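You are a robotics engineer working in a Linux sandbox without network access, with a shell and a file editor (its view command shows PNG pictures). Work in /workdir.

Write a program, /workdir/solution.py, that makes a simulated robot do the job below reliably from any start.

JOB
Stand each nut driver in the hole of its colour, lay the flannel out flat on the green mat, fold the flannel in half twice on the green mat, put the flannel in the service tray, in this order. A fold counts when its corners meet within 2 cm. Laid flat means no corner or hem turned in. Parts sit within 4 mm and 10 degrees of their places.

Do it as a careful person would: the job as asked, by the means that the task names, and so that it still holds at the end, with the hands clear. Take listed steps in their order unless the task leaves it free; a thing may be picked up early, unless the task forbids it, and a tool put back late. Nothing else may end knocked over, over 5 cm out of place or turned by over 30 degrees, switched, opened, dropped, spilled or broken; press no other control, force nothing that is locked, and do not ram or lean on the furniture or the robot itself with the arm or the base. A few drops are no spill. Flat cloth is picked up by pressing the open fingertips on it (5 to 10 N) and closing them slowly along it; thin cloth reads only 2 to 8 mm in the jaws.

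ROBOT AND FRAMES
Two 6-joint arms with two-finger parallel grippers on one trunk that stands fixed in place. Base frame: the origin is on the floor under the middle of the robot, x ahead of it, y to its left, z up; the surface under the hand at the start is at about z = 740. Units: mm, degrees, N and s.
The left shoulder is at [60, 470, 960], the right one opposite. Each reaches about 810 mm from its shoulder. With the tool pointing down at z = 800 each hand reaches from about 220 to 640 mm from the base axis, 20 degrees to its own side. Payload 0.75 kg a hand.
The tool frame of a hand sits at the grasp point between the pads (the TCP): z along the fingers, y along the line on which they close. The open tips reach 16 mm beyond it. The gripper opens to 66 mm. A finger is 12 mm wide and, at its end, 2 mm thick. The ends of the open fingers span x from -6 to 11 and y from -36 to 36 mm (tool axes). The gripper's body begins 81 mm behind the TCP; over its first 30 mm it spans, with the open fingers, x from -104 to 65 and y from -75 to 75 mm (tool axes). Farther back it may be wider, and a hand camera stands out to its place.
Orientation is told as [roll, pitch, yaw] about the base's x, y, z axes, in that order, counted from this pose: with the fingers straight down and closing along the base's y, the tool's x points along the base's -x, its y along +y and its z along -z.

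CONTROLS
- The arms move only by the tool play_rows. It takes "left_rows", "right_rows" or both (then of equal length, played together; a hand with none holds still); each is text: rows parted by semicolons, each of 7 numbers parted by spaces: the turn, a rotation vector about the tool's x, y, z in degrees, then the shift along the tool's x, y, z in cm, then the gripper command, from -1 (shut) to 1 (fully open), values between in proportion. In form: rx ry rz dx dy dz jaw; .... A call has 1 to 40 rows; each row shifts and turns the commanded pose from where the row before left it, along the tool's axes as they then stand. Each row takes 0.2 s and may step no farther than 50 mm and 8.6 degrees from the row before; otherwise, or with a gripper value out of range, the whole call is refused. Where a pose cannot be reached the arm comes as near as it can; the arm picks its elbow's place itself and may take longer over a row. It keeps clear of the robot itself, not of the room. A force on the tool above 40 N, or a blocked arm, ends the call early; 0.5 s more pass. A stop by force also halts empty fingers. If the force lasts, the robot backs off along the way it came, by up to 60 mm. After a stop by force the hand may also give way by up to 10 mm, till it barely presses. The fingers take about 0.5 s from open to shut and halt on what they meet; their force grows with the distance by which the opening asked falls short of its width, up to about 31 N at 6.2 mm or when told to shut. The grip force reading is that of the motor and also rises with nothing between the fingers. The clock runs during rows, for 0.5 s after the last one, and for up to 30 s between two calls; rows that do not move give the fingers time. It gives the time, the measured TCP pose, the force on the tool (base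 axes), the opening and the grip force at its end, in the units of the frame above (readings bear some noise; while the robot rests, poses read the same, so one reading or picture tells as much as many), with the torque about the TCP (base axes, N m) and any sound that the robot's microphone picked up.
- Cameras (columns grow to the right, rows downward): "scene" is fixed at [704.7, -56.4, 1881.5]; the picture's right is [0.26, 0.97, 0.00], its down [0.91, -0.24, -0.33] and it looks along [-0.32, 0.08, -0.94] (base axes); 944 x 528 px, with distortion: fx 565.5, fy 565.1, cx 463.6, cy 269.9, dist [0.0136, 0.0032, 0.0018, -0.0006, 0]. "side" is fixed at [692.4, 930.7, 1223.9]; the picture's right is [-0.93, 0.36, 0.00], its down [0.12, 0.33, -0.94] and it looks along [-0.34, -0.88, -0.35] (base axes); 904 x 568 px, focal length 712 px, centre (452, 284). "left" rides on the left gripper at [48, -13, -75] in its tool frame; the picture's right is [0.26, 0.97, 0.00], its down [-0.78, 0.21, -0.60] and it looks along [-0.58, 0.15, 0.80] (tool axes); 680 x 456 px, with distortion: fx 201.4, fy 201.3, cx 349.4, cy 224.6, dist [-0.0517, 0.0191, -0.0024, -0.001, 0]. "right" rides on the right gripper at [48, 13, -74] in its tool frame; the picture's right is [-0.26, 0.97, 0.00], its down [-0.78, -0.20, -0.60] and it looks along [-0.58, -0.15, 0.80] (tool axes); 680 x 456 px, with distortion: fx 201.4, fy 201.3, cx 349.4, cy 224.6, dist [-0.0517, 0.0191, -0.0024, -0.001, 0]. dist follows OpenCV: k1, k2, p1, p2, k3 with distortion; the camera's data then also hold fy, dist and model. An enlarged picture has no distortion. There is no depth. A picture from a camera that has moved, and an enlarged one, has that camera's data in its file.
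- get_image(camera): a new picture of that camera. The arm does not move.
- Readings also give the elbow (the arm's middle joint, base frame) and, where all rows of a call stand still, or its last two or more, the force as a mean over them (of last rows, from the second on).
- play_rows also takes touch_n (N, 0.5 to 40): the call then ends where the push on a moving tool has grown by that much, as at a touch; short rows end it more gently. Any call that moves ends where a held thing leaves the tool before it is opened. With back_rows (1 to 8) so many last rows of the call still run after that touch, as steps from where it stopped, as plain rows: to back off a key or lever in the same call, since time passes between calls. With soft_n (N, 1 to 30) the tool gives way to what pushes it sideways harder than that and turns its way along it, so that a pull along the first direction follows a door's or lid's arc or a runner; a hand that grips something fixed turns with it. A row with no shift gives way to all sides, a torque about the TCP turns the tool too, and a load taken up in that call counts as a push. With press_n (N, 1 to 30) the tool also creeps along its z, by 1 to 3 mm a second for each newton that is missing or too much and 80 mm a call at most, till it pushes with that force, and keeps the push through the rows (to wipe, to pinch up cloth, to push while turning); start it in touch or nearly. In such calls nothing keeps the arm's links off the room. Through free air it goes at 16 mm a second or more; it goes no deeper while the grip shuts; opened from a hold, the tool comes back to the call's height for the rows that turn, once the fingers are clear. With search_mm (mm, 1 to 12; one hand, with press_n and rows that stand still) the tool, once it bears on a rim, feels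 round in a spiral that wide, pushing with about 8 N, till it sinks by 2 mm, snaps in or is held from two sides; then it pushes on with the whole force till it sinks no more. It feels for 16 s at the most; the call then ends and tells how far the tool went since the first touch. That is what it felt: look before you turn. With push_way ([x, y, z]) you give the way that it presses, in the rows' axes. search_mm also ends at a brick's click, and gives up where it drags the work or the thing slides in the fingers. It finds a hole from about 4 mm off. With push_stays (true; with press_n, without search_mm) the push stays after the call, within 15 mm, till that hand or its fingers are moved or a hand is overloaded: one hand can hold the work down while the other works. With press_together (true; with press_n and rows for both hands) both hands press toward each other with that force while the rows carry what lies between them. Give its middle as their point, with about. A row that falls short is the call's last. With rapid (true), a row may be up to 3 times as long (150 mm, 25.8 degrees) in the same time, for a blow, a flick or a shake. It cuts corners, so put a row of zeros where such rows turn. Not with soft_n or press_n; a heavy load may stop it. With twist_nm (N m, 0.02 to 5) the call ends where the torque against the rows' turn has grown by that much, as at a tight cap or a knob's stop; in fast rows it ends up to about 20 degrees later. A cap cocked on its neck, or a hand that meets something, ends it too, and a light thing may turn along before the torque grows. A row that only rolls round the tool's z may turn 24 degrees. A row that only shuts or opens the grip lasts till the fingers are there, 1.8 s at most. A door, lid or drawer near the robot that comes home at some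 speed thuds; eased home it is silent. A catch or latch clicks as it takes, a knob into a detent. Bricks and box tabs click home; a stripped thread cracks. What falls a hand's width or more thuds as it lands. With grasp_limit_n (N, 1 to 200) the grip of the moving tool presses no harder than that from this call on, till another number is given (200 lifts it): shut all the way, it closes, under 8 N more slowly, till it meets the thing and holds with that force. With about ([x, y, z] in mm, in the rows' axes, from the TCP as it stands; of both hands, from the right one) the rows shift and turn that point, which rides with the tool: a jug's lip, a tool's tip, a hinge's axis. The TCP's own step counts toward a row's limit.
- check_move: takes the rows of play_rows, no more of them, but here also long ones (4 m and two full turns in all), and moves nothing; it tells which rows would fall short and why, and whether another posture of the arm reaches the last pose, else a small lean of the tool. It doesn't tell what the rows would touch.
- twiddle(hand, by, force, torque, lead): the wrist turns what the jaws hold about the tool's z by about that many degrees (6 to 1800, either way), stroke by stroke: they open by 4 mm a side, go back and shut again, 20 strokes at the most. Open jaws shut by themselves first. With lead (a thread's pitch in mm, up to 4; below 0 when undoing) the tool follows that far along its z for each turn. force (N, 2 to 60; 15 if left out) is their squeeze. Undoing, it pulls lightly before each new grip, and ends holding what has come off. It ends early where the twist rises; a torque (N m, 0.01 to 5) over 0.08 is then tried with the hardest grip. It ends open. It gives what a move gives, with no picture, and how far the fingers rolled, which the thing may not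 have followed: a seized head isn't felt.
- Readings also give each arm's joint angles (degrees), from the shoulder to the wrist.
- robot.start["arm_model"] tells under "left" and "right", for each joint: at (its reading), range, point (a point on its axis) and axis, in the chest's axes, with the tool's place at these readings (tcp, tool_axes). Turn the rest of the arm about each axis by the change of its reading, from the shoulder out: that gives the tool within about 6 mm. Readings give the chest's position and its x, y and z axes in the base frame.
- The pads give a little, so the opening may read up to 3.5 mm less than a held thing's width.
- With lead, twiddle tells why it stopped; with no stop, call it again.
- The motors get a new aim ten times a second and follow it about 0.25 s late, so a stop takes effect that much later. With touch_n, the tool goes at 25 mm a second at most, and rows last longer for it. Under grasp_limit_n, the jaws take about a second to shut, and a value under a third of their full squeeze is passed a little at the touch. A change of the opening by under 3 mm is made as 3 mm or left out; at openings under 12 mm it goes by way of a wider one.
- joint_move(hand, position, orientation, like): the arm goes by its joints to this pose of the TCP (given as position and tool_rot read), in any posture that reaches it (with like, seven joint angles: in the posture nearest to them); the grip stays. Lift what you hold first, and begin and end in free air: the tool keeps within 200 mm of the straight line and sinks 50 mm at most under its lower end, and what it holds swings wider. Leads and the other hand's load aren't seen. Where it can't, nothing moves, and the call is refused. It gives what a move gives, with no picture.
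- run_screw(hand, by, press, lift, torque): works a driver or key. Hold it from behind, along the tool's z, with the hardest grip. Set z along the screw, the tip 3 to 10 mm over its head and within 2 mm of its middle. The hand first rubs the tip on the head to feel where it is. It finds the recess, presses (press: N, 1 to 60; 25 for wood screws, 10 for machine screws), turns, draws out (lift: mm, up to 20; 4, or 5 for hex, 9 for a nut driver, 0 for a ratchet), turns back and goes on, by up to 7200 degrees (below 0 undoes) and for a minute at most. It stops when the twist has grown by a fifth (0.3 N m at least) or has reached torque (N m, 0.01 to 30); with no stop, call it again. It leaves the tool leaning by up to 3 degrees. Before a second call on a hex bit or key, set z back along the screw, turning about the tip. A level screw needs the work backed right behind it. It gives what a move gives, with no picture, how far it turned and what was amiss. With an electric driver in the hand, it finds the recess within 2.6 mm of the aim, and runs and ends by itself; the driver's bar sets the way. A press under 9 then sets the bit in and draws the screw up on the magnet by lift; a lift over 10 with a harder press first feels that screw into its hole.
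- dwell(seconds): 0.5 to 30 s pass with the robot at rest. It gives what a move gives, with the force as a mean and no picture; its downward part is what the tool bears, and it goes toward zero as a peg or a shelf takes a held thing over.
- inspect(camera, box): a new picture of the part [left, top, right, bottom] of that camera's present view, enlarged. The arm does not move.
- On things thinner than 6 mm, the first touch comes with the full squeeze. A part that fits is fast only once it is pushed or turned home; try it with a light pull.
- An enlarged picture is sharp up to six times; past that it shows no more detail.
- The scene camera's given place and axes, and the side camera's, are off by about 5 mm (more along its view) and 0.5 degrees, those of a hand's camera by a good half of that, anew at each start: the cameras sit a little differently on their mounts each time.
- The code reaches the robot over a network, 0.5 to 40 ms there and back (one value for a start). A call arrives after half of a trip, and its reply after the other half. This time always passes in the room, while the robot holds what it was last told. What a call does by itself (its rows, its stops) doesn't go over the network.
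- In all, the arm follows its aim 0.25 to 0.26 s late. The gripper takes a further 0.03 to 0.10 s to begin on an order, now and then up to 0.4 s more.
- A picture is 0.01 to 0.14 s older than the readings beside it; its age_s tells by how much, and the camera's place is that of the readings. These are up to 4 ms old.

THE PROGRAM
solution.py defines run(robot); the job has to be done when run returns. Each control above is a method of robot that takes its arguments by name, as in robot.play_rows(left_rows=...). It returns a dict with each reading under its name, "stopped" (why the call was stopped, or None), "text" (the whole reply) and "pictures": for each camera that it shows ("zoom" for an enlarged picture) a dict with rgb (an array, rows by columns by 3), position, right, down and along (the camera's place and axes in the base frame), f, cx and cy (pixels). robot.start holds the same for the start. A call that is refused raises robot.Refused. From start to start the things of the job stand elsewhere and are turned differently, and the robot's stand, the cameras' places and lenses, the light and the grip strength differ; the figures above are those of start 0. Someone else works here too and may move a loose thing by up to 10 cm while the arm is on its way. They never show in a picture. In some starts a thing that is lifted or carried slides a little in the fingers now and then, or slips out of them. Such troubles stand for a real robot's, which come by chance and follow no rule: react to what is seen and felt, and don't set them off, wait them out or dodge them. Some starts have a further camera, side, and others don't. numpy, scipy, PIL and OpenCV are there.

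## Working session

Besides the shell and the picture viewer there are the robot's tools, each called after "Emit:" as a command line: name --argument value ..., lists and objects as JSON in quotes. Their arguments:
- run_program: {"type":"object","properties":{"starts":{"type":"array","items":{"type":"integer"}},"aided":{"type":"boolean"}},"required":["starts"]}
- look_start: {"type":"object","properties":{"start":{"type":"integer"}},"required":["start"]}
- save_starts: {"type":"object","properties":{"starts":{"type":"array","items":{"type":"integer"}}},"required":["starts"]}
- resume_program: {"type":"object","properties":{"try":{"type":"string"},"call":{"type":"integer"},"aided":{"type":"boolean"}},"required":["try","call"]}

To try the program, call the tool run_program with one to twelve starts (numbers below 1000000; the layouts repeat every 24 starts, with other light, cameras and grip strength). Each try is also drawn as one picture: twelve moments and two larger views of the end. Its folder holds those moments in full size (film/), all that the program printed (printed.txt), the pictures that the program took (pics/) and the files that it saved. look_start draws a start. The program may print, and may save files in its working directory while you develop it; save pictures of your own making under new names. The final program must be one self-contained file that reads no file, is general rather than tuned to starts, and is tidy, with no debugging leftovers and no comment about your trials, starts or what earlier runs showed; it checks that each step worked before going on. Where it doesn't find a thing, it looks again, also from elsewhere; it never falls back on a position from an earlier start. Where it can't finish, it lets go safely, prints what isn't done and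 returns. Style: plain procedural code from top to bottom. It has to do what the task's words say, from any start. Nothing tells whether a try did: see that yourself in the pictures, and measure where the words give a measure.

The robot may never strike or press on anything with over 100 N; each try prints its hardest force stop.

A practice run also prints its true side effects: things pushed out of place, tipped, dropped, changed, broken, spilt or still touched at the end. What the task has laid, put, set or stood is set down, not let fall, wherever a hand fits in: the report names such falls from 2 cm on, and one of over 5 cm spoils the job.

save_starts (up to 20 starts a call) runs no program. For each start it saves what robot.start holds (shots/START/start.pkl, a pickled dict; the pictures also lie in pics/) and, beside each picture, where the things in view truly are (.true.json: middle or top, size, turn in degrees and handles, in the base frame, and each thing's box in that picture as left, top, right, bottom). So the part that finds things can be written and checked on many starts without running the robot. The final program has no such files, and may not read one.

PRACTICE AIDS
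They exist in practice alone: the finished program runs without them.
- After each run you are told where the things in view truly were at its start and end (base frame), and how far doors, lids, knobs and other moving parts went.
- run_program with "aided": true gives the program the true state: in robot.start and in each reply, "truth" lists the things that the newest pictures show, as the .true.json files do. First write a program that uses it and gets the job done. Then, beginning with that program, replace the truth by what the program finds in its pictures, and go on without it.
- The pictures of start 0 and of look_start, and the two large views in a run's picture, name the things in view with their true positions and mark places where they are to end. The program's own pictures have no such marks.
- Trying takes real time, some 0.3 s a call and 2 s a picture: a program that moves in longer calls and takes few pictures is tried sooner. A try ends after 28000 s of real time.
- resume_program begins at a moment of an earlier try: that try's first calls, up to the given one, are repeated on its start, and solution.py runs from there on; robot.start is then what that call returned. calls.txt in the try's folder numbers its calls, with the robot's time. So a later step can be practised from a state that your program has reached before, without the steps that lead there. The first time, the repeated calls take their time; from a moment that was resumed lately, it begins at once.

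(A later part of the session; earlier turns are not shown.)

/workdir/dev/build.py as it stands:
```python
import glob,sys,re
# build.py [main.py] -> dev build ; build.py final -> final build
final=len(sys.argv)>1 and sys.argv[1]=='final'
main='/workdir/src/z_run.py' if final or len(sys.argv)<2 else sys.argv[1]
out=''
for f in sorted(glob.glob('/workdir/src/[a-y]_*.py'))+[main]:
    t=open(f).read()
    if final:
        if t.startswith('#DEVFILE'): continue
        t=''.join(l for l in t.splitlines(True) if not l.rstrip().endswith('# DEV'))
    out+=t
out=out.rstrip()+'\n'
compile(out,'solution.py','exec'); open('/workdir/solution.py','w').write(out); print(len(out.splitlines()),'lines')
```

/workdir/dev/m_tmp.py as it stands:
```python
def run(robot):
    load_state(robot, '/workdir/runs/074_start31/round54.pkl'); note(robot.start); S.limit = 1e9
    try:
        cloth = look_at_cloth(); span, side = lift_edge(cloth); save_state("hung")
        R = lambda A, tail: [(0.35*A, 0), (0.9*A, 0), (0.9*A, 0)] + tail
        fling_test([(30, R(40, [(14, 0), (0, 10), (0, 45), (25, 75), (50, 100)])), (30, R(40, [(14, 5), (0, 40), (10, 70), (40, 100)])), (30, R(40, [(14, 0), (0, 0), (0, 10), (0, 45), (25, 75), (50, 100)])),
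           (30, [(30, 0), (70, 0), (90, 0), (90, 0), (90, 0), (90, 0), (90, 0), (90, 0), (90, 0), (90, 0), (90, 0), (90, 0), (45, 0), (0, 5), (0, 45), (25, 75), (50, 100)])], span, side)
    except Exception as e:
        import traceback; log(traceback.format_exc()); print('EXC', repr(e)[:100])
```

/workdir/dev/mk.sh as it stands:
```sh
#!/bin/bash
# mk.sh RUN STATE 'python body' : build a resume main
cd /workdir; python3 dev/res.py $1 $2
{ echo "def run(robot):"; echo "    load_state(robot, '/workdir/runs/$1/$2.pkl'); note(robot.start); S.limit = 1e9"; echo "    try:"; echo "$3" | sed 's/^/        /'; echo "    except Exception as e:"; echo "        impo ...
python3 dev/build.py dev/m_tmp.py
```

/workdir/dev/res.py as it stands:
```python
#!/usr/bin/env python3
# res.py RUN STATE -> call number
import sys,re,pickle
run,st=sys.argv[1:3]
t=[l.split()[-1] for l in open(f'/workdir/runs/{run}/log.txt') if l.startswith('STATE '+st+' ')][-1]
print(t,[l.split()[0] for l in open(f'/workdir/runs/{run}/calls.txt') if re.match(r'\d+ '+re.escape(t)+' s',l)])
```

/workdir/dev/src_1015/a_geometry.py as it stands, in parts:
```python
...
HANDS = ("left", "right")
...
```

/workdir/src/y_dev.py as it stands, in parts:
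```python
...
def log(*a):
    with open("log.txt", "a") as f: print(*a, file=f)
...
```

View /workdir/dev/v.jpg

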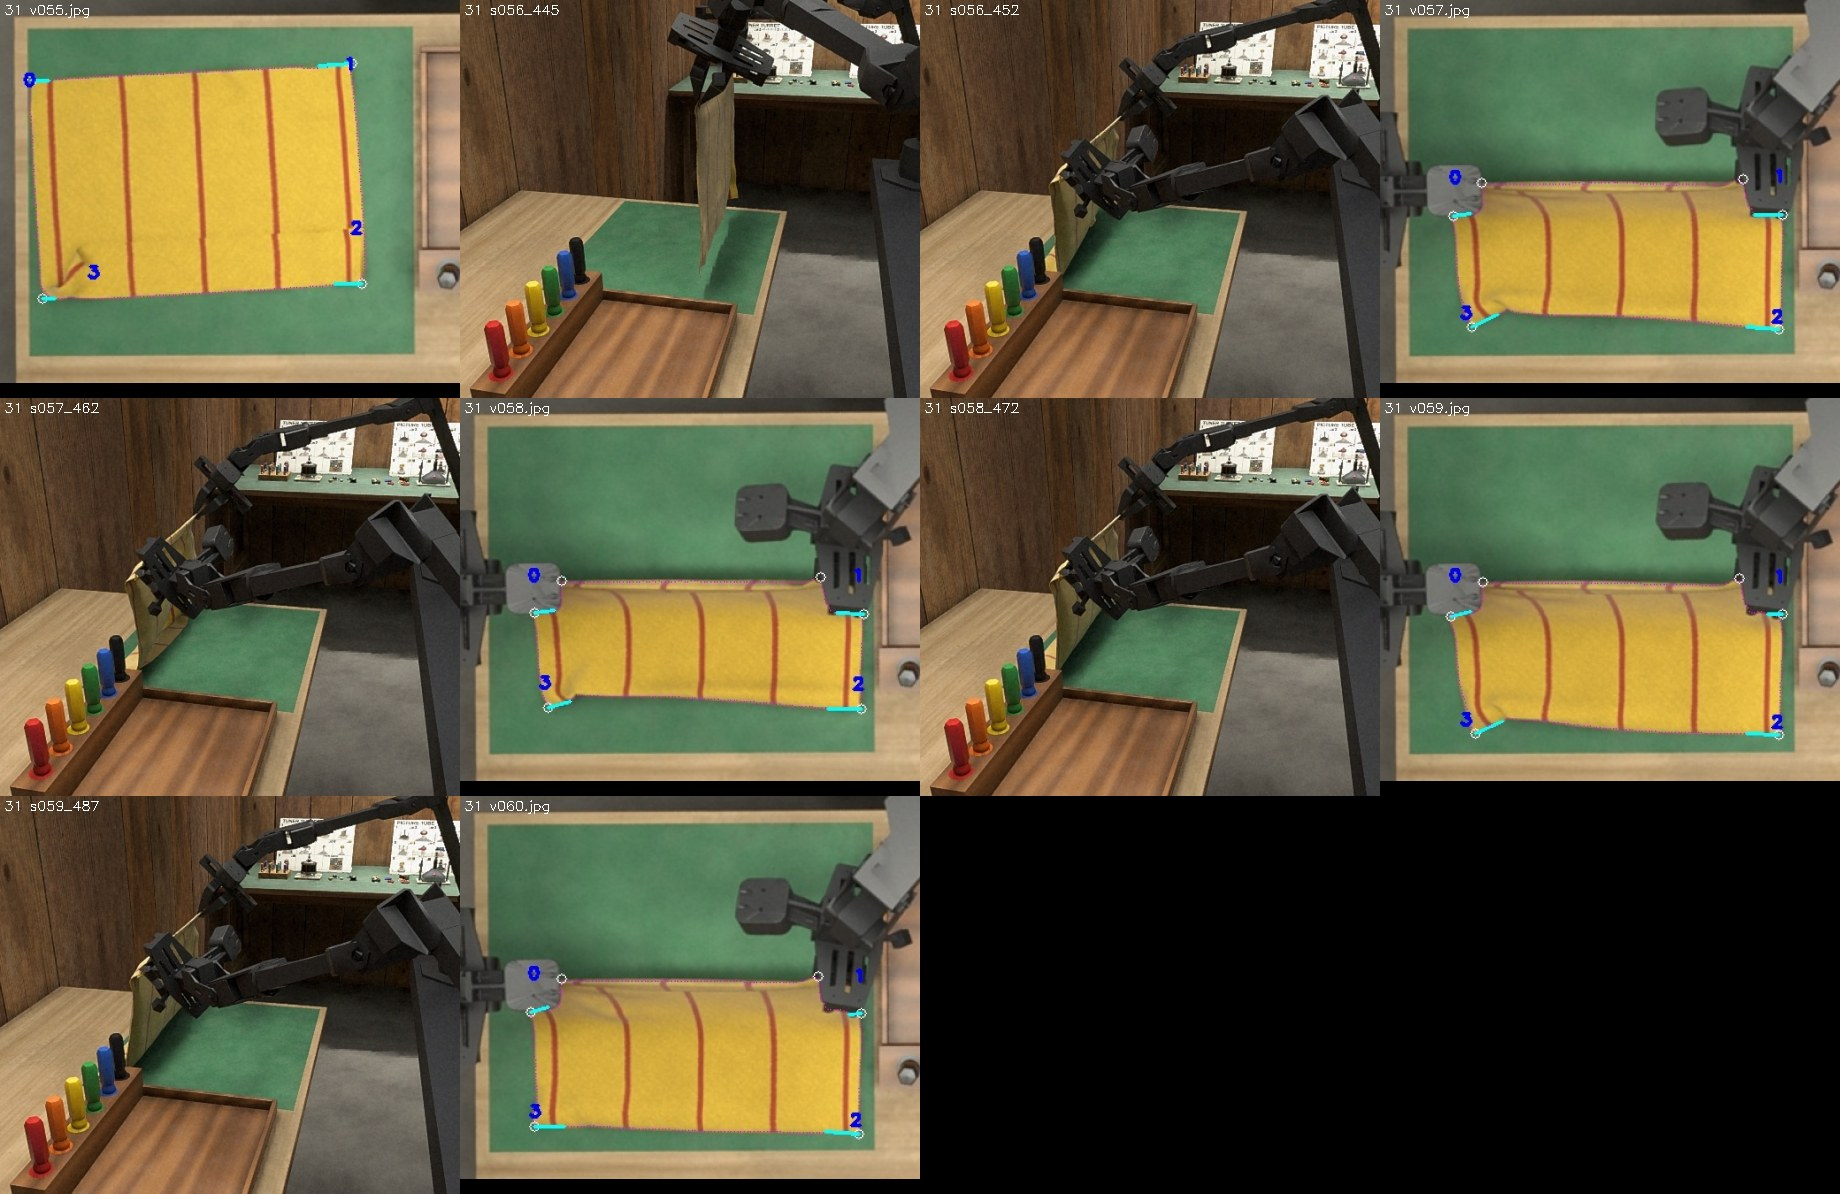

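```bash
cd /workdir; grep -a "^\[" runs/075_*/log.txt | sed 's/ q\[[^]]*\]//g; s/ F\[[^]]*\]//g; s/ e\[[^]]*\]//g; s/  */ /g' | sed -n 3,24p | cut -c1-150; grep -a -n "press_n" runs/075_*/calls.txt | cut -c1-200; python3 dev/t43.py 074 | tail -50 | cut -c1-200
```

```text
[ 451 428.8] n1 | l [451.9 -29.3 767.8] w44.0 g0 | r [ 472.3 -379.5 779.4] w44.2 g0 
[ 451 429.6] n1 | l [451. -28.5 771.1] w44.0 g0 
[ 452 430.3] n1 | l [453.4 -30.8 779.2] w44.0 g0 
[ 455 432.1] n6 | l [455. -32.2 743.4] w44.1 g0 | r [ 472.1 -379.7 743.3] w44.2 g0 
[ 465 435.6] n15 {'press_n': 7.0} | l [480. -43.3 742.2] w2.7 g4 | r [ 501.2 -377.9 741. ] w2.3 g33 
[ 470 437.1] n5 | l [475.6 -37.3 753.3] w2.7 g4 | r [ 496.5 -378.2 766.8] w2.2 g33 
[ 471 437.9] n0 {'joints': 1} | l [476. -37.8 753.8] w2.7 g4 
[ 473 438.6] n0 {'joints': 1} | r [ 496.6 -377.2 767.5] w2.2 g33 
[ 483 442.2] n15 | l [ 500.2 24.4 1086.9] w2.7 g4 | r [ 501.1 -297.5 1097.3] w2.3 g33 
[ 484 442.9] n1 | l [ 500.1 24.2 1086.6] w2.7 g3 | r [ 502.1 -312.6 1095.8] w2.3 g33 
[ 487 443.7] n1 | l [ 499.7 24.4 1086.5] w2.7 g4 | r [ 500.9 -322.3 1097.8] w2.3 g33 
[ 489 444.4] n1 | l [ 498.2 22.6 1086.9] w2.8 g5 | r [ 501.5 -330.3 1095.2] w2.3 g33 
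[ 490 445.2] n1 | l [ 494.4 18.7 1087.3] w2.8 g4 | r [ 500.5 -338.6 1095.8] w2.3 g33 
[ 499 447.8] n10 | l [ 716.3 24.2 1082.8] w2.8 g4 | r [ 718.8 -330.9 1075.5] w2.1 g33 
[ 503 449.5] n6 | l [ 716.7 24.3 1083.8] w2.8 g3 | r [ 719.5 -331.4 1074.7] w2.1 g33 
[ 510 451.7] n8 | l [665.7 21.5 962.3] w2.8 g4 | r [ 669.6 -332. 972.6] w2.1 g33 
[ 519 454.7] n10 | l [577.6 24. 895.2] w2.7 g4 | r [ 581.3 -329.2 890.4] w2.2 g33 
[ 529 458.0] n13 | l [ 716.2 24.2 1082.3] w2.7 g4 | r [ 718.3 -331.2 1075.3] w2.1 g33 
[ 534 459.7] n6 | l [ 716.2 24. 1083.2] w2.7 g4 | r [ 720.5 -331.7 1066.4] w2.1 g33 
[ 541 461.7] n7 | l [674.1 21.4 960.2] w2.7 g4 | r [ 679.6 -330.9 972.4] w2.1 g33 
[ 550 464.6] n11 | l [579. 23.6 897.3] w2.7 g4 | r [ 581.1 -329.5 890.2] w2.2 g33 
[ 560 467.9] n13 | l [ 716.7 23.6 1082.5] w2.7 g4 | r [ 718.5 -332. 1071.9] w2.1 g33 
11 55 SPAN 303. [('l', -102, 20, [24.0, -13.0], 743, 1.6, 1.6), ('r', 97, 0, [24.0, 1.0], 745, 10.5, 8.9)]
11 57 SPAN 277. [('l', -87, 28, [21.0, -9.0], 743, 1.6, 1.6), ('r', 90, 0, [25.0, 0.0], 744, 1.9, 1.6)]
11 71 MISHAP th [('l', -94, 16, [24.0, -13.0], 742, 1.4, 1.4), ('r', 85, 0, [24.0, -2.0], 744, 0.0, 0.0)]
12 64 SPAN 267. [('l', -83, 16, [20.0, -6.0], 741, 2.4, 2.1), ('r', 96, 0, [26.0, 3.0], 742, 6.9, 6.6)]
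12 79 MISHAP th [('l', -97, 0, [23.0, -10.0], 740, 1.8, 1.8), ('r', 92, 0, [26.0, 2.0], 742, 0.0, 0.0)]
29 45 SPAN 288. [('l', -85, 8, [24.0, -7.0], 742, 2.2, 2.1), ('r', 106, 0, [26.0, 7.0], 741, 2.3, 2.3)]
29 47 MISHAP th [('l', -87, 0, [26.0, -5.0], 741, 2.0, 1.8), ('r', 94, 0, [28.0, 6.0], 741, 2.7, 1.8)]
29 55 SPAN 387. [('l', -103, 12, [28.0, -10.0], 742, 2.3, 2.1), ('r', 81, 0, [25.0, -2.0], 741, 2.5, 2.0)]
29 57 SPAN 385. [('l', -90, 0, [24.0, -5.0], 741, 4.9, 2.0), ('r', 85, 0, [24.0, -1.0], 742, 2.7, 2.3)]
29 59 SPAN 362. [('l', -93, 0, [27.0, -8.0], 742, 6.4, 2.3), ('r', 89, 0, [25.0, 2.0], 742, 2.3, 2.3)]
29 61 SPAN 364. [('l', -99, 0, [25.0, -10.0], 741, 2.1, 2.0), ('r', 94, 0, [24.0, 5.0], 742, 2.6, 2.5)]
31 54 SPAN 378. [('l', -82, 16, [23.0, -12.0], 742, 2.7, 2.7), ('r', 94, 0, [29.0, 2.0], 741, 2.4, 2.3)]
31 58 SPAN 378. [('l', -85, 0, [24.0, -8.0], 746, 3.7, 2.5), ('r', 88, 0, [27.0, 3.0], 741, 3.0, 2.6)]
31 60 SPAN 379. [('l', -92, 16, [30.0, -9.0], 744, 2.6, 2.0), ('r', 94, 0, [30.0, 4.0], 741, 1.6, 1.6)]
31 62 SPAN 381. [('l', -80, 0, [24.0, -5.0], 741, 2.0, 1.9), ('r', 89, 0, [27.0, 2.0], 741, 3.1, 2.0)]
31 64 SPAN 376. [('l', -87, 8, [29.0, -4.0], 742, 2.4, 2.3), ('r', 87, 0, [28.0, 2.0], 742, 3.6, 2.7)]
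31 66 SPAN 371. [('l', -94, 0, [27.0, -10.0], 742, 3.0, 2.9), ('r', 87, 0, [26.0, 2.0], 741, 3.2, 3.2)]
38 59 MISHAP th [('l', -106, 0, [19.0, -8.0], 741, 2.4, 2.4), ('r', 77, 0, [21.0, 0.0], 740, 1.8, 1.8)]
38 83 SPAN 394. [('l', -99, 0, [22.0, -7.0], 741, 2.8, 2.8), ('r', 101, 0, [24.0, 8.0], 742, 1.8, 1.8)]
38 85 SPAN 385. [('l', -102, 0, [22.0, -10.0], 741, 2.8, 2.8), ('r', 94, 0, [21.0, 7.0], 740, 1.8, 1.8)]
38 87 SPAN 377. [('l', -90, 0, [24.0, -5.0], 741, 2.8, 2.4), ('r', 93, 0, [24.0, 4.0], 741, 1.8, 1.8)]
4 121 MISHAP th [('l', -108, 0, [24.0, -11.0], 741, 1.6, 1.6), ('r', 73, 0, [19.0, 1.0], 743, 0.0, 0.0)]
44 106 SPAN 345. [('l', -92, 28, [22.0, -12.0], 743, 2.2, 1.8), ('r', 85, 0, [25.0, -3.0], 741, 2.9, 1.8)]
44 108 SPAN 367. [('l', -94, 8, [21.0, -12.0], 742, 2.2, 2.2), ('r', 85, 0, [23.0, -2.0], 742, 1.4, 1.4)]
8 79 SPAN 373. [('l', -83, 20, [24.0, -19.0], 742, 3.2, 2.9), ('r', 92, 0, [28.0, 2.0], 742, 1.9, 1.9)]
```

```bash
cd /workdir; grep -n grasp_limit src/*.py; python3 - <<'E'
import glob,re,collections
res=collections.defaultdict(list)
for f in sorted(glob.glob('/workdir/runs/0[5-7]*/log.txt')):
    L=open(f,errors='ignore').read().split('\n'); run=f.split('/')[-2]
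    for i,l in enumerate(L):
        if l.startswith('HELD hem'):
            m=re.search(r'w([\d.]+) g(\d+)',L[i-1]); res['hem'].append('%s/%s'%m.groups()) if m else 0
        if l.startswith('[') and "'press_n': 7.0" in l:
            n=re.search(r'\] n(\d+)',l).group(1)
            for h,w,g in re.findall(r'\| ([lr]) .*?w([\d.]+) g(\d+)',l): res[n+h].append('%s/%s'%(w,g)+('('+run[:3]+'_'+run[9:]+')' if int(g)<15 else ''))
for k,v in sorted(res.items()): print(k,len(v),' '.join(v)[:1500])
E
```

```text
11l 45 1.7/31 4.3/4(053_0) 2.0/31 4.0/6(053_0) 2.0/31 2.3/31 1.9/20 5.3/3(053_1) 1.9/7(053_14) 0.0/14(053_14) 2.9/6(053_14) 2.6/15 2.9/7(053_18) 2.2/33 6.2/15 2.0/8(053_18) 1.8/33 1.8/33 1.8/33 5.0/4(053_2) 2.8/4(053_2) 1.8/33 2.4/6(053_20) 2.7/10(053_20) 3.5/31 3.5/4(053_20) 1.4/31 1.9/31 3.5/5(053_3) 1.9/33 1.6/33 1.6/33 3.0/4(053_3) 2.5/17 2.7/32 2.3/8(053_6) 2.9/6(053_6) 2.1/5(053_6) 1.8/21 2.4/6(053_7) 1.8/19 2.1/4(053_7) 2.4/5(053_7) 1.5/20 4.2/8(061_5)
11r 82 2.3/31 2.3/21 2.0/31 2.0/31 2.3/31 2.3/31 2.3/20 2.4/20 8.1/9(053_1) 3.8/3(053_14) 6.7/3(053_14) 2.6/3(053_14) 2.5/10(053_18) 2.9/6(053_18) 7.4/16 1.3/33 7.5/10(053_2) 19.0/0(053_2) 6.2/5(053_2) 5.0/6(053_2) 1.5/33 4.6/6(053_20) 5.4/4(053_20) 2.2/31 5.9/17 2.4/31 27.3/0(053_20) 1.9/7(053_3) 1.9/18 7.0/6(053_3) 2.7/5(053_3) 1.9/3(053_3) 2.5/8(053_5) 1.9/7(053_5) 1.6/32 1.6/21 1.8/21 2.9/4(053_6) 2.6/6(053_6) 0.0/25 7.5/4(053_7) 1.8/7(053_7) 6.0/5(053_7) 9.2/31 2.8/6(058_1) 6.0/20 7.8/15 0.0/10(074_11) 2.4/30 1.9/20 4.8/21 2.1/29 3.9/3(074_12) 6.2/8(074_13) 3.0/26 4.4/5(074_13) 3.5/26 2.1/25 6.9/0(074_29) 6.6/8(074_29) 2.7/33 2.4/26 8.4/7(074_38) 4.2/3(074_38) 6.2/4(074_4) 15.9/1(074_4) 2.2/33 7.3/31 6.6/9(074_42) 1.1/29 7.3/5(074_42) 0.0/17 2.2/28 7.6/30 2.2/8(074_44) 7.9/4(074_44) 2.5/34 7.7/4(074_8) 7.0/2(074_8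) 4.8/3(074_8) 6.4/2(074_8) 2.2/17
12r 1 9.3/32
15l 1 2.7/4(075_31)
15r 1 2.3/33
16l 38 5.2/32 10.0/30 3.4/26 4.0/12(062_5) 4.5/31 2.2/17 10.8/30 3.8/32 3.8/32 2.4/16 3.6/32 2.8/7(073_1) 6.2/12(073_1) 1.6/18 1.6/21 1.4/33 2.4/25 1.8/8(074_12) 2.2/5(074_29) 2.0/9(074_29) 2.3/6(074_29) 4.9/4(074_29) 6.4/18 2.1/22 2.7/7(074_31) 3.7/34 2.6/33 2.0/10(074_31) 2.4/33 3.0/33 2.4/23 2.8/4(074_38) 2.8/6(074_38) 2.8/10(074_38) 1.6/10(074_4) 2.2/12(074_44) 2.2/33 3.2/6(074_8)
16r 31 3.1/12(063_5) 3.1/12(064_5) 1.9/32 3.9/32 3.4/2(073_1) 6.9/9(073_1) 10.5/30 1.9/32 0.0/1(074_11) 6.9/23 0.0/5(074_12) 2.3/18 2.7/22 2.5/9(074_29) 2.7/5(074_29) 2.3/22 2.6/22 2.4/32 3.0/16 1.6/33 3.1/8(074_31) 3.6/13(074_31) 3.2/34 1.8/23 1.8/7(074_38) 1.8/23 1.8/12(074_38) 0.0/26 2.9/33 1.4/33 1.9/20
2l 12 29.8/1(068_5) 22.5/2(068_5) 15.1/0(068_5) 6.3/0(068_5) 29.2/0(069_5) 22.3/1(069_5) 15.1/1(069_5) 7.5/0(069_5) 28.9/0(070_5) 21.8/0(070_5) 14.8/0(070_5) 7.5/0(070_5)
4l 6 37.6/3(068_5) 1.6/16 36.8/1(069_5) 0.6/32 36.1/0(070_5) 1.9/9(070_5)
8r 31 0.0/15 0.0/15 2.4/20 8.3/7(050_13) 6.8/11(050_15) 6.5/4(050_19) 6.5/13(050_3) 0.0/23 4.3/4(050_4) 6.6/12(053_0) 0.0/16 1.7/25 1.8/20 6.3/3(053_1) 1.9/16 2.4/24 6.2/4(053_14) 2.2/24 4.8/5(053_18) 3.6/5(053_18) 0.0/14(053_2) 6.8/9(053_2) 4.6/3(053_20) 2.2/33 2.4/33 6.1/4(053_5) 0.0/16 2.3/19 2.3/21 2.1/33 2.4/33
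hem 44 1.9/20 1.7/33 1.6/33 1.9/33 2.0/31 1.7/31 2.0/6 10.8/24 1.9/24 1.9/24 1.7/33 1.8/33 1.8/33 1.9/31 1.6/33 1.6/33 1.6/32 2.6/21 1.8/21 1.8/33 2.4/33 1.4/31 2.2/33 1.9/33 1.8/33 1.8/33 1.6/26 1.8/26 1.7/22 1.8/22 1.7/33 2.0/4 1.8/23 1.8/23 1.6/33 2.4/33 1.4/34 1.8/33 1.8/30 0.0/16 1.9/20 1.9/20 0.0/15 1.3/20
```

```bash
cd /workdir; python3 - <<'E'
import glob,re,collections
for f in sorted(glob.glob('/workdir/runs/074*/log.txt'))+sorted(glob.glob('/workdir/runs/073*/log.txt')):
    L=[l for l in open(f,errors='ignore').read().split('\n') if l.startswith('[')]; run=f.split('/')[-2]
    for i,l in enumerate(L):
        if "'press_n': 7.0" in l:
            n=re.search(r'\] n(\d+)',l).group(1)
            for h,w,g in re.findall(r'\| ([lr]) .*?w([\d.]+) g(\d+)',l):
                if int(g)<13:
                    seq=[]
                    for k in L[i:i+14]:
                        m=re.search(r'\| '+h+r' .*?w([\d.]+) g(\d+)( [a-zA-Z].{12})?',k)
                        if m: seq.append('%s/%s%s'%(m.group(1),m.group(2),m.group(3) or ''))
                    print(run[4:],n,h,' '.join(seq[:8]))
E
```

```text
start11 11 r 0.0/10 0.0/9 0.0/10 30.0/0 30.0/0 30.0/0 38.1/0 38.1/0
start11 16 r 0.0/1 0.0/0 0.0/0 0.0/0 0.0/0 0.0/0 0.0/0 0.0/0
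start12 16 l 1.8/8 1.8/8 1.8/9 1.8/8 1.8/9 1.8/9 1.8/9 1.8/8
start12 16 r 0.0/5 0.0/4 stopped in ro 0.0/4 0.0/4 0.0/4 0.0/4 0.0/4 0.0/4
start12 11 r 3.9/3 2.1/33 2.1/33 2.1/32 2.1/34 1.8/33 1.8/33 1.8/33
start13 11 r 6.2/8 4.4/25 4.4/26 3.9/26 3.9/25 3.9/26 3.9/26 3.7/26
start13 11 r 4.4/5 2.3/26 2.3/26 2.3/26 2.3/26 2.3/26 2.3/26 2.3/26
start29 11 r 6.9/0 stopped in ro 2.3/19 2.3/18 2.3/19 2.3/19
start29 16 l 2.2/5 2.2/5 2.1/5 2.1/4 2.1/5 2.1/4 2.1/4 2.1/5
start29 16 l 2.0/9 1.8/9 1.8/9 0.0/0 0.0/1 0.0/1 0.0/1 0.0/1
start29 11 r 6.6/8 2.0/22 2.0/22 2.0/22 2.0/22 2.0/22 2.0/21
start29 16 l 2.3/6 2.1/6 2.1/6 1.8/5 1.8/5 1.8/5 1.8/5 1.8/5
start29 16 r 2.5/9 2.0/8 2.0/8 2.0/8 2.0/8 2.0/9 2.0/8 2.0/8
start29 16 l 4.9/4 2.0/22 2.0/22 2.0/22 2.0/22 2.0/22 2.0/22 2.0/22
start29 16 r 2.7/5 2.3/5 2.3/5 2.3/5 2.3/5 2.3/5 2.3/5 2.3/5
start31 16 l 2.7/7 2.7/7 2.7/7 2.6/7 2.6/7 2.6/7 2.6/7 2.6/7
start31 16 l 2.0/10 1.9/9 1.9/9 1.9/10 1.9/10 1.9/9 1.9/9 1.9/9
start31 16 r 3.1/8 2.0/4 2.0/5 2.0/5 2.0/5 2.0/5 2.0/5 2.0/5
start38 11 r 8.4/7 2.8/23 2.8/23 2.4/24 2.4/23 2.4/23 2.4/23 2.4/22
start38 11 r 4.2/3 2.1/23 2.1/23 1.8/23 1.4/23 1.4/23 1.4/23 1.4/23
start38 16 l 2.8/4 2.8/4 2.8/4 2.4/4 2.4/4 2.4/4 2.4/4 2.4/4
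start38 16 r 1.8/7 1.8/7 1.8/7 1.8/7 1.8/7 1.8/7 1.8/7 1.8/7
start38 16 l 2.8/6 2.8/6 2.8/6 2.8/6 2.8/6 2.8/6 2.8/6 2.8/6
start38 16 l 2.8/10 2.4/8 2.4/9 2.4/9 2.4/9 2.4/9 2.4/8 2.4/9
start38 16 r 1.8/12 1.8/12 1.8/12 1.8/11 1.8/12 1.8/12 1.8/12 1.8/11
start4 11 r 6.2/4 1.6/33 1.6/32 1.1/32 1.1/32 1.1/32 1.1/32 1.1/32
start4 11 r 15.9/1 stopped in ro 3.5/10 3.5/11 2.7/7 2.7/7 2.7/7 2.7/8 2.7/8
start4 16 l 1.6/10 1.6/10 1.6/10 1.6/10 1.6/10 1.6/10 1.6/10 1.6/10
start42 11 r 6.6/9 6.4/8 6.4/8 4.0/33 3.7/33 4.0/33 4.0/33 3.7/33
start42 11 r 7.3/5 2.2/33 2.2/33 2.2/33 2.2/33 2.2/33 2.2/32 2.2/33
start44 11 r 2.2/8 2.2/7 2.2/8 2.2/7 2.2/7 2.2/8 2.2/7
start44 11 r 7.9/4 3.2/25 3.2/25 3.2/25 3.2/24
start44 16 l 2.2/12 1.8/12 1.8/12 1.8/11 1.8/11 1.8/12 1.8/11 1.8/11
start8 11 r 7.7/4 2.9/20 2.9/20 2.6/20 2.6/20 2.6/20 2.6/20 2.6/19
start8 11 r 7.0/2 3.8/20 3.8/19 3.5/19 3.5/18
start8 11 r 4.8/3 0.0/16 0.0/16 29.8/0 30.1/0 30.1/0 38.1/0 38.1/0
start8 11 r 6.4/2 2.2/21 2.2/20 2.2/20 2.2/20
start8 16 l 3.2/6 2.6/4 2.6/4 1.9/2 1.9/3 1.9/3 1.9/2 1.9/3
start1 16 l 2.8/7 2.8/6 2.8/6 2.6/6 2.8/7 2.8/6 2.8/5 2.6/6
start1 16 r 3.4/2 2.3/20 2.3/20 2.3/20 2.3/20 2.2/20 2.2/20 2.2/20
start1 16 l 6.2/12 6.2/12 6.2/12 6.0/12 6.0/12 6.0/12 6.0/11 6.0/12
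start1 16 r 6.9/9 2.1/20 2.1/20 2.1/20 2.1/20 2.1/20 2.1/20 2.1/20
```

```bash
cd /workdir; cat > dev/m7.py <<'E'
def run(robot):
    def rows(ws, **o):
        t = "; ".join("0 0 0 0 0 0 %.4f" % (2 * w / 66 - 1) for w in ws); r = robot.play_rows(left_rows=t, right_rows=t, **o)
        return ["%.0f/%.0f" % (r[h + "_width"], r[h + "_grasp_force"]) for h in HANDS], r["t"]
    def moving(ws, **o):
        t = "; ".join("0 0 0 0 %.2f 0 %.4f" % (0.2 * (-1) ** k, 2 * w / 66 - 1) for k, w in enumerate(ws)); r = robot.play_rows(left_rows=t, right_rows=t, **o)
        return ["%.0f/%.0f" % (r[h + "_width"], r[h + "_grasp_force"]) for h in HANDS], r["t"]
    ramp = [22, 17.6, 13.2, 8.8, 4.4, 0, 0, 0]
    tests = dict(A=[(moving, ramp, {})], B=[(moving, [22, 17.6, 13.2, 0, 0, 0], {})], C=[(moving, [17.6, 13.2], {}), (rows, [0], {})],
                 D=[(moving, ramp, {}), (rows, [0], dict(grasp_limit_n=40)), (rows, [0], dict(grasp_limit_n=200))],
                 F=[(moving, ramp, {}), (rows, [0.4, 0], {})], G=[(moving, ramp, {}), (rows, [4.6, 0], {})],
                 H=[(moving, [17.6, 13.2, 8.8, 5], {}), (rows, [0], {})],
                 E=[(moving, ramp, dict(grasp_limit_n=40))], I=[(moving, [22, 17.6, 13.2, 0, 0, 0], dict(grasp_limit_n=40))])
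    for name, calls in tests.items():
        out = []
        for k in range(7):
            t0 = rows([26])[1]; res = [f(ws, **o) for f, ws, o in calls]
            out.append(">".join(",".join(r[0]) for r in res))
        log(name, "%.1fs" % (res[-1][1] - t0), "  ".join(out))
E
python3 dev/build.py dev/m7.py
```

```text
2321 lines
```

Emit:
run_program --starts '[31]' --aided true

```text
start 31: the program ran to its end; ended at 216 s after 168 calls; force stops 0; side effects: none; picture: runs/076_start31/film.png
truly, at the start (base frame, mm): service tray middle [563.0, 232.0, 769.0], turned -90.0 degrees; red nut driver middle [544.0, 163.0, 756.0], turned -90.0 degrees; orange nut driver middle [543.0, 347.0, 756.0], turned -90.0 degrees; yellow nut driver middle [543.0, 117.0, 756.0], turned -90.0 degrees; green nut driver middle [543.0, 255.0, 756.0], turned -90.0 degrees; blue nut driver middle [544.0, 301.0, 756.0], turned -90.0 degrees; black nut driver middle [543.0, 209.0, 756.0], turned -90.0 degrees; flannel middle [482.0, -147.0, 761.0], its own corners [[569.0, -154.0, 754.0], [513.0, -261.0, 742.0], [412.0, -246.0, 741.0], [516.0, -48.0, 741.0]], 21% lying open; green mat top [590.0, -178.0, 740.0], turned -90.0 degrees; service tray top [542.0, 232.0, 746.0], turned -90.0 degrees
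truly, at the end (base frame, mm): service tray middle [563.0, 232.0, 769.0], turned -90.0 degrees; red nut driver middle [544.0, 163.0, 756.0], turned -90.0 degrees; orange nut driver middle [543.0, 347.0, 756.0], turned -90.0 degrees; yellow nut driver middle [543.0, 117.0, 756.0], turned -90.0 degrees; green nut driver middle [543.0, 255.0, 756.0], turned -90.0 degrees; blue nut driver middle [544.0, 301.0, 756.0], turned -90.0 degrees; black nut driver middle [543.0, 209.0, 756.0], turned -90.0 degrees; flannel middle [482.0, -147.0, 761.0], its own corners [[569.0, -154.0, 754.0], [513.0, -261.0, 742.0], [412.0, -246.0, 741.0], [516.0, -48.0, 741.0]], 21% lying open; green mat top [590.0, -178.0, 740.0], turned -90.0 degrees; service tray top [542.0, 232.0, 746.0], turned -90.0 degrees
```

```bash
cd /workdir; cat runs/076_*/log.txt
```

```text
A 2.1s 0/26,0/26  0/25,0/23  0/23,0/26  0/26,0/26  0/26,0/26  0/26,0/26  0/26,0/26
B 1.7s 0/26,0/24  0/26,0/24  0/25,0/26  0/26,0/26  0/26,0/23  0/26,0/26  0/25,0/26
C 2.1s 13/0,13/0>0/26,0/26  13/0,13/0>0/26,0/26  13/0,13/0>0/24,0/24  13/0,13/0>0/25,0/26  13/0,13/0>0/25,0/26  13/0,13/0>0/26,0/26  13/0,13/0>0/26,0/26
D 3.5s 0/23,0/26>0/23,0/26>0/23,0/26  0/25,0/26>0/26,0/26>0/26,0/26  0/25,0/26>0/25,0/26>0/25,0/26  0/26,0/26>0/26,0/26>0/26,0/26  0/26,0/26>0/26,0/26>0/26,0/26  0/26,0/26>0/26,0/25>0/25,0/26  0/26,0/26>0/26,0/25>0/25,0/26
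F 3.1s 0/26,0/26>0/26,0/26  0/23,0/26>0/23,0/26  0/26,0/26>0/26,0/26  0/26,0/26>0/26,0/26  0/25,0/25>0/26,0/26  0/26,0/26>0/25,0/26  0/26,0/26>0/26,0/26
G 3.2s 0/25,0/25>0/26,0/26  0/23,0/23>0/26,0/26  0/23,0/26>0/26,0/26  0/23,0/26>0/26,0/26  0/26,0/25>0/26,0/26  0/26,0/23>0/26,0/25  0/25,0/26>0/26,0/26
H 2.8s 5/0,6/0>0/24,0/25  6/0,6/0>0/26,0/26  4/0,6/0>0/26,0/25  6/0,4/0>0/26,0/26  4/0,6/0>0/26,0/26  5/0,6/0>0/26,0/25  5/0,6/0>0/24,0/25
E 2.1s 0/23,0/25  0/25,0/26  0/26,0/26  0/26,0/26  0/26,0/26  0/26,0/26  0/26,0/26
I 1.7s 0/26,0/26  0/26,0/26  0/26,0/26  0/26,0/26  0/24,0/26  0/26,0/24  0/26,0/26
```

```bash
cd /workdir; cat > dev/m7.py <<'E'
def run(robot):
    def go(rows, **o):
        t = "; ".join("0 0 0 0 %.2f %.2f %.4f" % (y, z, 2 * w / 66 - 1) for y, z, w in rows); r = robot.play_rows(left_rows=t, right_rows=t, **o)
        return ",".join("%.0f/%.0f" % (r[h + "_width"], r[h + "_grasp_force"]) for h in HANDS), r
    still = lambda ws: [(0, 0, w) for w in ws]; moving = lambda ws: [(0.2 * (-1) ** k, 0, w) for k, w in enumerate(ws)]
    ramp = [22, 17.6, 13.2, 8.8, 4.4, 0, 0, 0]; P = dict(press_n=7.0)
    tests = dict(A=[(moving(ramp), P), (still([0]), {}), (still([0.4, 0]), {})], B=[(moving([22, 17.6, 13.2, 0, 0, 0]), P), (still([0]), {})],
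                 H=[(moving([17.6, 13.2, 8.8, 5]), P), (still([0]), {})],
                 J=[(moving(ramp[:5] + [0.3, 0.3, 0.3]), P), (still([0]), {})],
                 K=[(moving(ramp[:5] + [0.3, 0.3, 0, 0]), P), (still([0]), {})])
    z0 = robot.start["left_position"][2]
    for name, calls in tests.items():
        out = []
        for k in range(8):
            res = [go(rows, **o) for rows, o in calls]; out.append(">".join(r[0] for r in res))
            dz = (res[-1][1]["left_position"][2] - z0) / 20; go([(0, dz, 26), (0, dz, 26)]); sum(range(100000 * k))
        log(name, "  ".join(out))
    log(res[0][1]["text"])
E
python3 dev/build.py dev/m7.py
```

```text
2320 lines
```

Emit:
run_program --starts '[31]' --aided true

```text
start 31: the program ran to its end; ended at 158 s after 128 calls; force stops 0; side effects: none; picture: runs/077_start31/film.png
truly, at the start (base frame, mm): service tray middle [563.0, 232.0, 769.0], turned -90.0 degrees; red nut driver middle [544.0, 163.0, 756.0], turned -90.0 degrees; orange nut driver middle [543.0, 347.0, 756.0], turned -90.0 degrees; yellow nut driver middle [543.0, 117.0, 756.0], turned -90.0 degrees; green nut driver middle [543.0, 255.0, 756.0], turned -90.0 degrees; blue nut driver middle [544.0, 301.0, 756.0], turned -90.0 degrees; black nut driver middle [543.0, 209.0, 756.0], turned -90.0 degrees; flannel middle [482.0, -147.0, 761.0], its own corners [[569.0, -154.0, 754.0], [513.0, -261.0, 742.0], [412.0, -246.0, 741.0], [516.0, -48.0, 741.0]], 21% lying open; green mat top [590.0, -178.0, 740.0], turned -90.0 degrees; service tray top [542.0, 232.0, 746.0], turned -90.0 degrees
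truly, at the end (base frame, mm): service tray middle [563.0, 232.0, 769.0], turned -90.0 degrees; red nut driver middle [544.0, 163.0, 756.0], turned -90.0 degrees; orange nut driver middle [543.0, 347.0, 756.0], turned -90.0 degrees; yellow nut driver middle [543.0, 117.0, 756.0], turned -90.0 degrees; green nut driver middle [543.0, 255.0, 756.0], turned -90.0 degrees; blue nut driver middle [544.0, 301.0, 756.0], turned -90.0 degrees; black nut driver middle [543.0, 209.0, 756.0], turned -90.0 degrees; flannel middle [482.0, -147.0, 761.0], its own corners [[569.0, -154.0, 754.0], [513.0, -261.0, 742.0], [412.0, -246.0, 741.0], [516.0, -48.0, 741.0]], 21% lying open; green mat top [590.0, -178.0, 740.0], turned -90.0 degrees; service tray top [542.0, 232.0, 746.0], turned -90.0 degrees
```

```bash
cd /workdir; cat runs/077_*/log.txt | cut -c1-400 | head -12
```

```text
A 0/26,0/24>0/26,0/24>0/26,0/25  0/26,0/23>0/26,0/23>0/26,0/23  0/23,0/26>0/23,0/26>0/23,0/26  0/26,0/26>0/25,0/26>0/26,0/26  0/26,0/26>0/26,0/26>0/26,0/26  0/26,0/26>0/26,0/26>0/26,0/26  0/26,0/26>0/26,0/25>0/26,0/26  0/25,0/26>0/25,0/26>0/26,0/26
B 0/26,0/26>0/26,0/26  0/26,0/26>0/26,0/26  0/26,0/24>0/25,0/23  0/25,0/24>0/25,0/24  0/26,0/26>0/26,0/26  0/24,0/24>0/24,0/24  0/26,0/26>0/25,0/26  0/26,0/26>0/26,0/26
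H 5/0,6/0>0/26,0/23  4/0,6/0>0/26,0/25  4/0,5/0>0/25,0/24  6/0,6/0>0/25,0/26  4/0,6/0>0/26,0/22  6/0,6/0>0/26,0/25  6/0,6/0>0/26,0/26  6/0,6/0>0/26,0/26
J 0/26,0/26>0/26,0/26  0/25,0/26>0/25,0/26  0/25,0/23>0/26,0/23  0/26,0/26>0/25,0/26  0/26,0/26>0/26,0/26  0/26,0/26>0/26,0/26  0/23,0/26>0/23,0/26  0/26,0/26>0/26,0/26
K 0/26,0/25>0/26,0/25  0/26,0/23>0/26,0/23  0/26,0/26>0/26,0/26  0/26,0/26>0/26,0/26  0/26,0/26>0/26,0/26  0/26,0/26>0/26,0/26  0/26,0/26>0/26,0/26  0/23,0/26>0/23,0/26
t: 156.5
left_position: [268.0, 133.7, 1082.7]
left_tool_rot: [1.3, 0.7, -0.2]
left_ft_force: [4.1, -7.5, 4.4]
left_moment: [0.13, -0.01, 0.03]
left_width: 0.0
left_grasp_force: 22.6
```

```bash
cd /workdir; grep -a -B1 -A4 "^HELD hem" runs/0[5-7]*/log.txt | grep -a -A5 "w2.0 g[46] " | sed 's/ q\[[^]]*\]//g; s/ F\[[^]]*\]//g; s/ e\[[^]]*\]//g; s/  */ /g' | cut -c1-150; grep -a -h "^\[" runs/075_*/log.txt | head -0; dev/mk.sh 075_start31 hung 'H = ["left"]
set_opening(H, 0.0, 2, grasp_limit_n=200); set_opening(H, 0.4, 1); set_opening(H, 0.0, 2); set_opening(H, 1.0, 1); set_opening(H, 0.0, 2); set_opening(H, 0.0, 2, grasp_limit_n=40); set_opening(H, 0.0, 2, grasp_limit_n=200)
set_opening(H, [2.5, 0], 2);  set_opening(H, 0.0, 2); set_opening(H, [5, 0], 2); set_opening(H, 0.0, 2); log(S.last["text"]); snap()'
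```

```text
runs/053_start1/log.txt-[ 442 224.4] n4 | l [ 377.5 -180.8 1024.1] w2.0 g6 
runs/053_start1/log.txt:HELD hem True 2.0 lean 120
runs/053_start1/log.txt- pic c038_left
runs/053_start1/log.txt-[ 457 229.1] n19 | l [ 392.2 -6. 1122.8] w1.9 g6 | r [ 389.8 -293.8 1129.2] w2.4 g20 
runs/053_start1/log.txt-[ 460 229.8] n1 | l [ 392.6 -6.5 1122.6] w1.9 g6 | r [ 390.8 -307.5 1128.7] w2.4 g20 
runs/053_start1/log.txt-[ 461 230.6] n1 | l [ 392.6 -6.5 1122.7] w1.9 g5 | r [ 390. -320.9 1129.2] w2.4 g20 
--
runs/074_start31/log.txt-[ 467 392.2] n4 | l [ 417.5 -105.2 1066.6] w2.0 g4 
runs/074_start31/log.txt:HELD hem True 2.0 lean 135
runs/074_start31/log.txt- pic c053_left
runs/074_start31/log.txt-[ 481 397.1] n20 | l [ 491.1 6. 1127.7] w2.0 g4 | r [ 488.9 -282.2 1129.9] w2.3 g26 
runs/074_start31/log.txt-[ 483 397.8] n1 | l [ 490.4 6.8 1128.8] w2.0 g4 | r [ 490. -295.9 1129.2] w2.3 g26 
runs/074_start31/log.txt-[ 485 398.6] n1 | l [ 490.1 7. 1129.6] w2.0 g4 | r [ 491.2 -307. 1126.5] w2.3 g26 
--
runs/074_start38/log.txt-[ 393 366.4] n4 | l [ 288.2 20.4 1058.3] w1.8 g23 
runs/074_start38/log.txt:HELD hem True 1.8 lean 130
runs/074_start38/log.txt- pic c058_left
runs/074_start38/log.txt-[ 399 369.1] n20 | l [ 287.1 101.9 1094. ] w1.8 g23 | r [ 316.7 -140.3 1289.4] w2.4 g23 fell short
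445.2 ['285', '286', '287']
2310 lines
```

Emit:
resume_program --try "runs/075_start31" --call 287 --aided true

```text
start 31: the program ran to its end; ended at 479 s after 12 calls; force stops 0; side effects: flannel is still touched; picture: runs/078_start31/film.png
truly, at the start (base frame, mm): service tray middle [563.0, 232.0, 769.0], turned -90.0 degrees; red nut driver middle [544.0, 163.0, 756.0], turned -90.0 degrees; orange nut driver middle [543.0, 347.0, 756.0], turned -90.0 degrees; yellow nut driver middle [543.0, 117.0, 756.0], turned -90.0 degrees; green nut driver middle [543.0, 255.0, 756.0], turned -90.0 degrees; blue nut driver middle [544.0, 301.0, 756.0], turned -90.0 degrees; black nut driver middle [543.0, 209.0, 756.0], turned -90.0 degrees; flannel middle [482.0, -147.0, 761.0], its own corners [[569.0, -154.0, 754.0], [513.0, -261.0, 742.0], [412.0, -246.0, 741.0], [516.0, -48.0, 741.0]], 21% lying open; green mat top [590.0, -178.0, 740.0], turned -90.0 degrees; service tray top [542.0, 232.0, 746.0], turned -90.0 degrees
truly, at the end (base frame, mm): service tray middle [563.0, 232.0, 769.0], turned -90.0 degrees; red nut driver middle [683.0, 360.0, 813.0], turned 90.0 degrees; orange nut driver middle [683.0, 309.0, 813.0], turned 103.0 degrees; yellow nut driver middle [683.0, 256.0, 813.0], turned 91.0 degrees; green nut driver middle [682.0, 206.0, 813.0], turned 90.0 degrees; blue nut driver middle [682.0, 154.0, 813.0], turned 89.0 degrees; black nut driver middle [685.0, 102.0, 813.0], turned 81.0 degrees; flannel middle [503.0, -344.0, 877.0], its own corners [[496.0, -376.0, 1101.0], [500.0, -259.0, 772.0], [470.0, -271.0, 741.0], [545.0, -375.0, 798.0]], 9% lying open; green mat top [590.0, -178.0, 740.0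], turned -90.0 degrees; service tray top [542.0, 232.0, 746.0], turned -90.0 degrees
```

```bash
cd /workdir; cat runs/078_*/log.txt | sed 's/ q\[[^]]*\]//g; s/ F\[[^]]*\]//g; s/ e\[[^]]*\]//g; s/  */ /g' | cut -c1-150 | head -32
```

```text
[ 44 446.1] n2 {'grasp_limit_n': 200} | l [ 494.4 18.7 1087.6] w2.8 g4 
[ 53 451.7] n1 | l [ 493.8 18.3 1089.2] w2.8 g4 
[ 63 457.4] n2 | l [ 493.6 17.9 1090.4] w2.8 g4 
[ 72 462.9] n1 | l [ 493.2 17.8 1091.3] w2.8 g4 
[ 81 468.6] n2 | l [ 492.7 17.9 1092.4] w2.8 g3 
[ 82 469.5] n2 {'grasp_limit_n': 40} | l [ 492.7 17.9 1092.5] w2.8 g3 
[ 84 470.4] n2 {'grasp_limit_n': 200} | l [ 492.6 17.7 1092.6] w2.8 g4 
[ 93 476.1] n2 | l [ 492.6 17.3 1093.1] w2.8 g4 
[ 95 477.1] n2 | l [ 492.6 17.3 1093.2] w2.8 g4 
[ 98 478.1] n2 | l [ 500.1 25.7 1091.9] w0.0 g26 
[ 99 479.0] n2 | l [ 500.1 25.8 1091.9] w0.0 g26 
t: 479.0
left_position: [490.8, 22.0, 1110.4]
left_tool_rot: [28.1, -27.9, -94.3]
left_ft_force: [8.6, -8.8, 4.8]
left_mean force: [9.12, -9.3, 5.08]
left_moment: [0.1, 0.12, -0.04]
left_width: 0.0
left_grasp_force: 25.6
left_joint angles: [46.3, 31.7, 0.0, 42.5, -0.7, 67.1, -40.8]
left_elbow: [204.0, 319.3, 1183.9]
right_position: [502.7, -347.1, 1113.8]
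right_tool_rot: [0.8, 1.1, 87.1]
right_ft_force: [5.3, 1.9, 1.6]
right_mean force: [5.16, 2.0, 1.64]
right_moment: [0.03, -0.1, -0.02]
right_width: 2.3
right_grasp_force: 32.4
right_joint angles: [15.9, 25.7, 0.0, 43.0, -0.9, 112.4, -71.7]
right_elbow: [237.0, -420.1, 1203.9]
left joints allow a turn about the tool's z of: [130.0, -210.0]
chest position: [-0.1, -0.1, 960.0]
```

```bash
cd /workdir; python3 - <<'E'
import glob,re
out=[]
for f in sorted(glob.glob('/workdir/runs/0[5-7]*/log.txt')):
    L=[l for l in open(f,errors='ignore').read().split('\n') if l.startswith(('[','HELD hem'))]
    for i,l in enumerate(L):
        if l.startswith('HELD hem'):
            t=[float(re.match(r'\[ *\d+ +([\d.]+)\]',k).group(1)) for k in L[i-3:i-1]]
            out.append('%.1f:%s'%(t[1]-t[0],'/'.join(re.search(r'w([\d.]+) g(\d+)',L[i-2]).groups())))
print(' '.join(out))
E
grep -a -n "392\.\|391\.\|390\.\|389\." runs/074_start31/calls.txt | cut -c1-260; grep -a "^2[78]" runs/075_start31/calls.txt | cut -c1-200 | sed -n 1,14p
```

```text
1.3:1.9/20 1.3:1.7/33 1.4:1.6/33 1.3:1.9/33 1.3:2.0/31 1.3:1.7/31 5.9:2.0/6 1.4:10.8/24 1.6:1.9/24 1.4:1.9/24 1.5:1.7/33 1.9:1.8/33 1.3:1.8/33 1.6:1.9/31 1.5:1.6/33 1.7:1.6/33 1.7:1.6/32 1.3:2.6/21 1.3:1.8/21 1.5:1.8/33 2.1:2.4/33 2.0:1.4/31 1.7:2.2/33 1.4:1.9/33 1.4:1.8/33 1.4:1.8/33 1.4:1.6/26 1.3:1.8/26 1.3:1.7/22 1.6:1.8/22 1.3:1.7/33 1.3:2.0/4 1.3:1.8/23 1.3:1.8/23 1.3:1.6/33 2.0:2.4/33 1.9:1.4/33 2.1:1.8/33 1.3:1.8/30 1.3:0.0/17 1.3:1.9/20 1.9:1.9/20 1.3:0.0/15 1.5:1.0/19
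250:250 389.6 s play_rows
251:251 390.9 s play_rows
252:252 392.2 s play_rows
253:253 392.2 s get_image
254:254 392.2 s get_image
27 41.6 s play_rows
28 41.6 s get_image
270 424.0 s play_rows
271 428.1 s play_rows
272 428.8 s play_rows
273 429.6 s play_rows
274 430.3 s play_rows
275 430.3 s inspect
276 432.1 s play_rows
277 435.6 s play_rows
278 437.1 s play_rows
279 437.9 s joint_move
280 438.6 s joint_move
281 442.2 s play_rows
```

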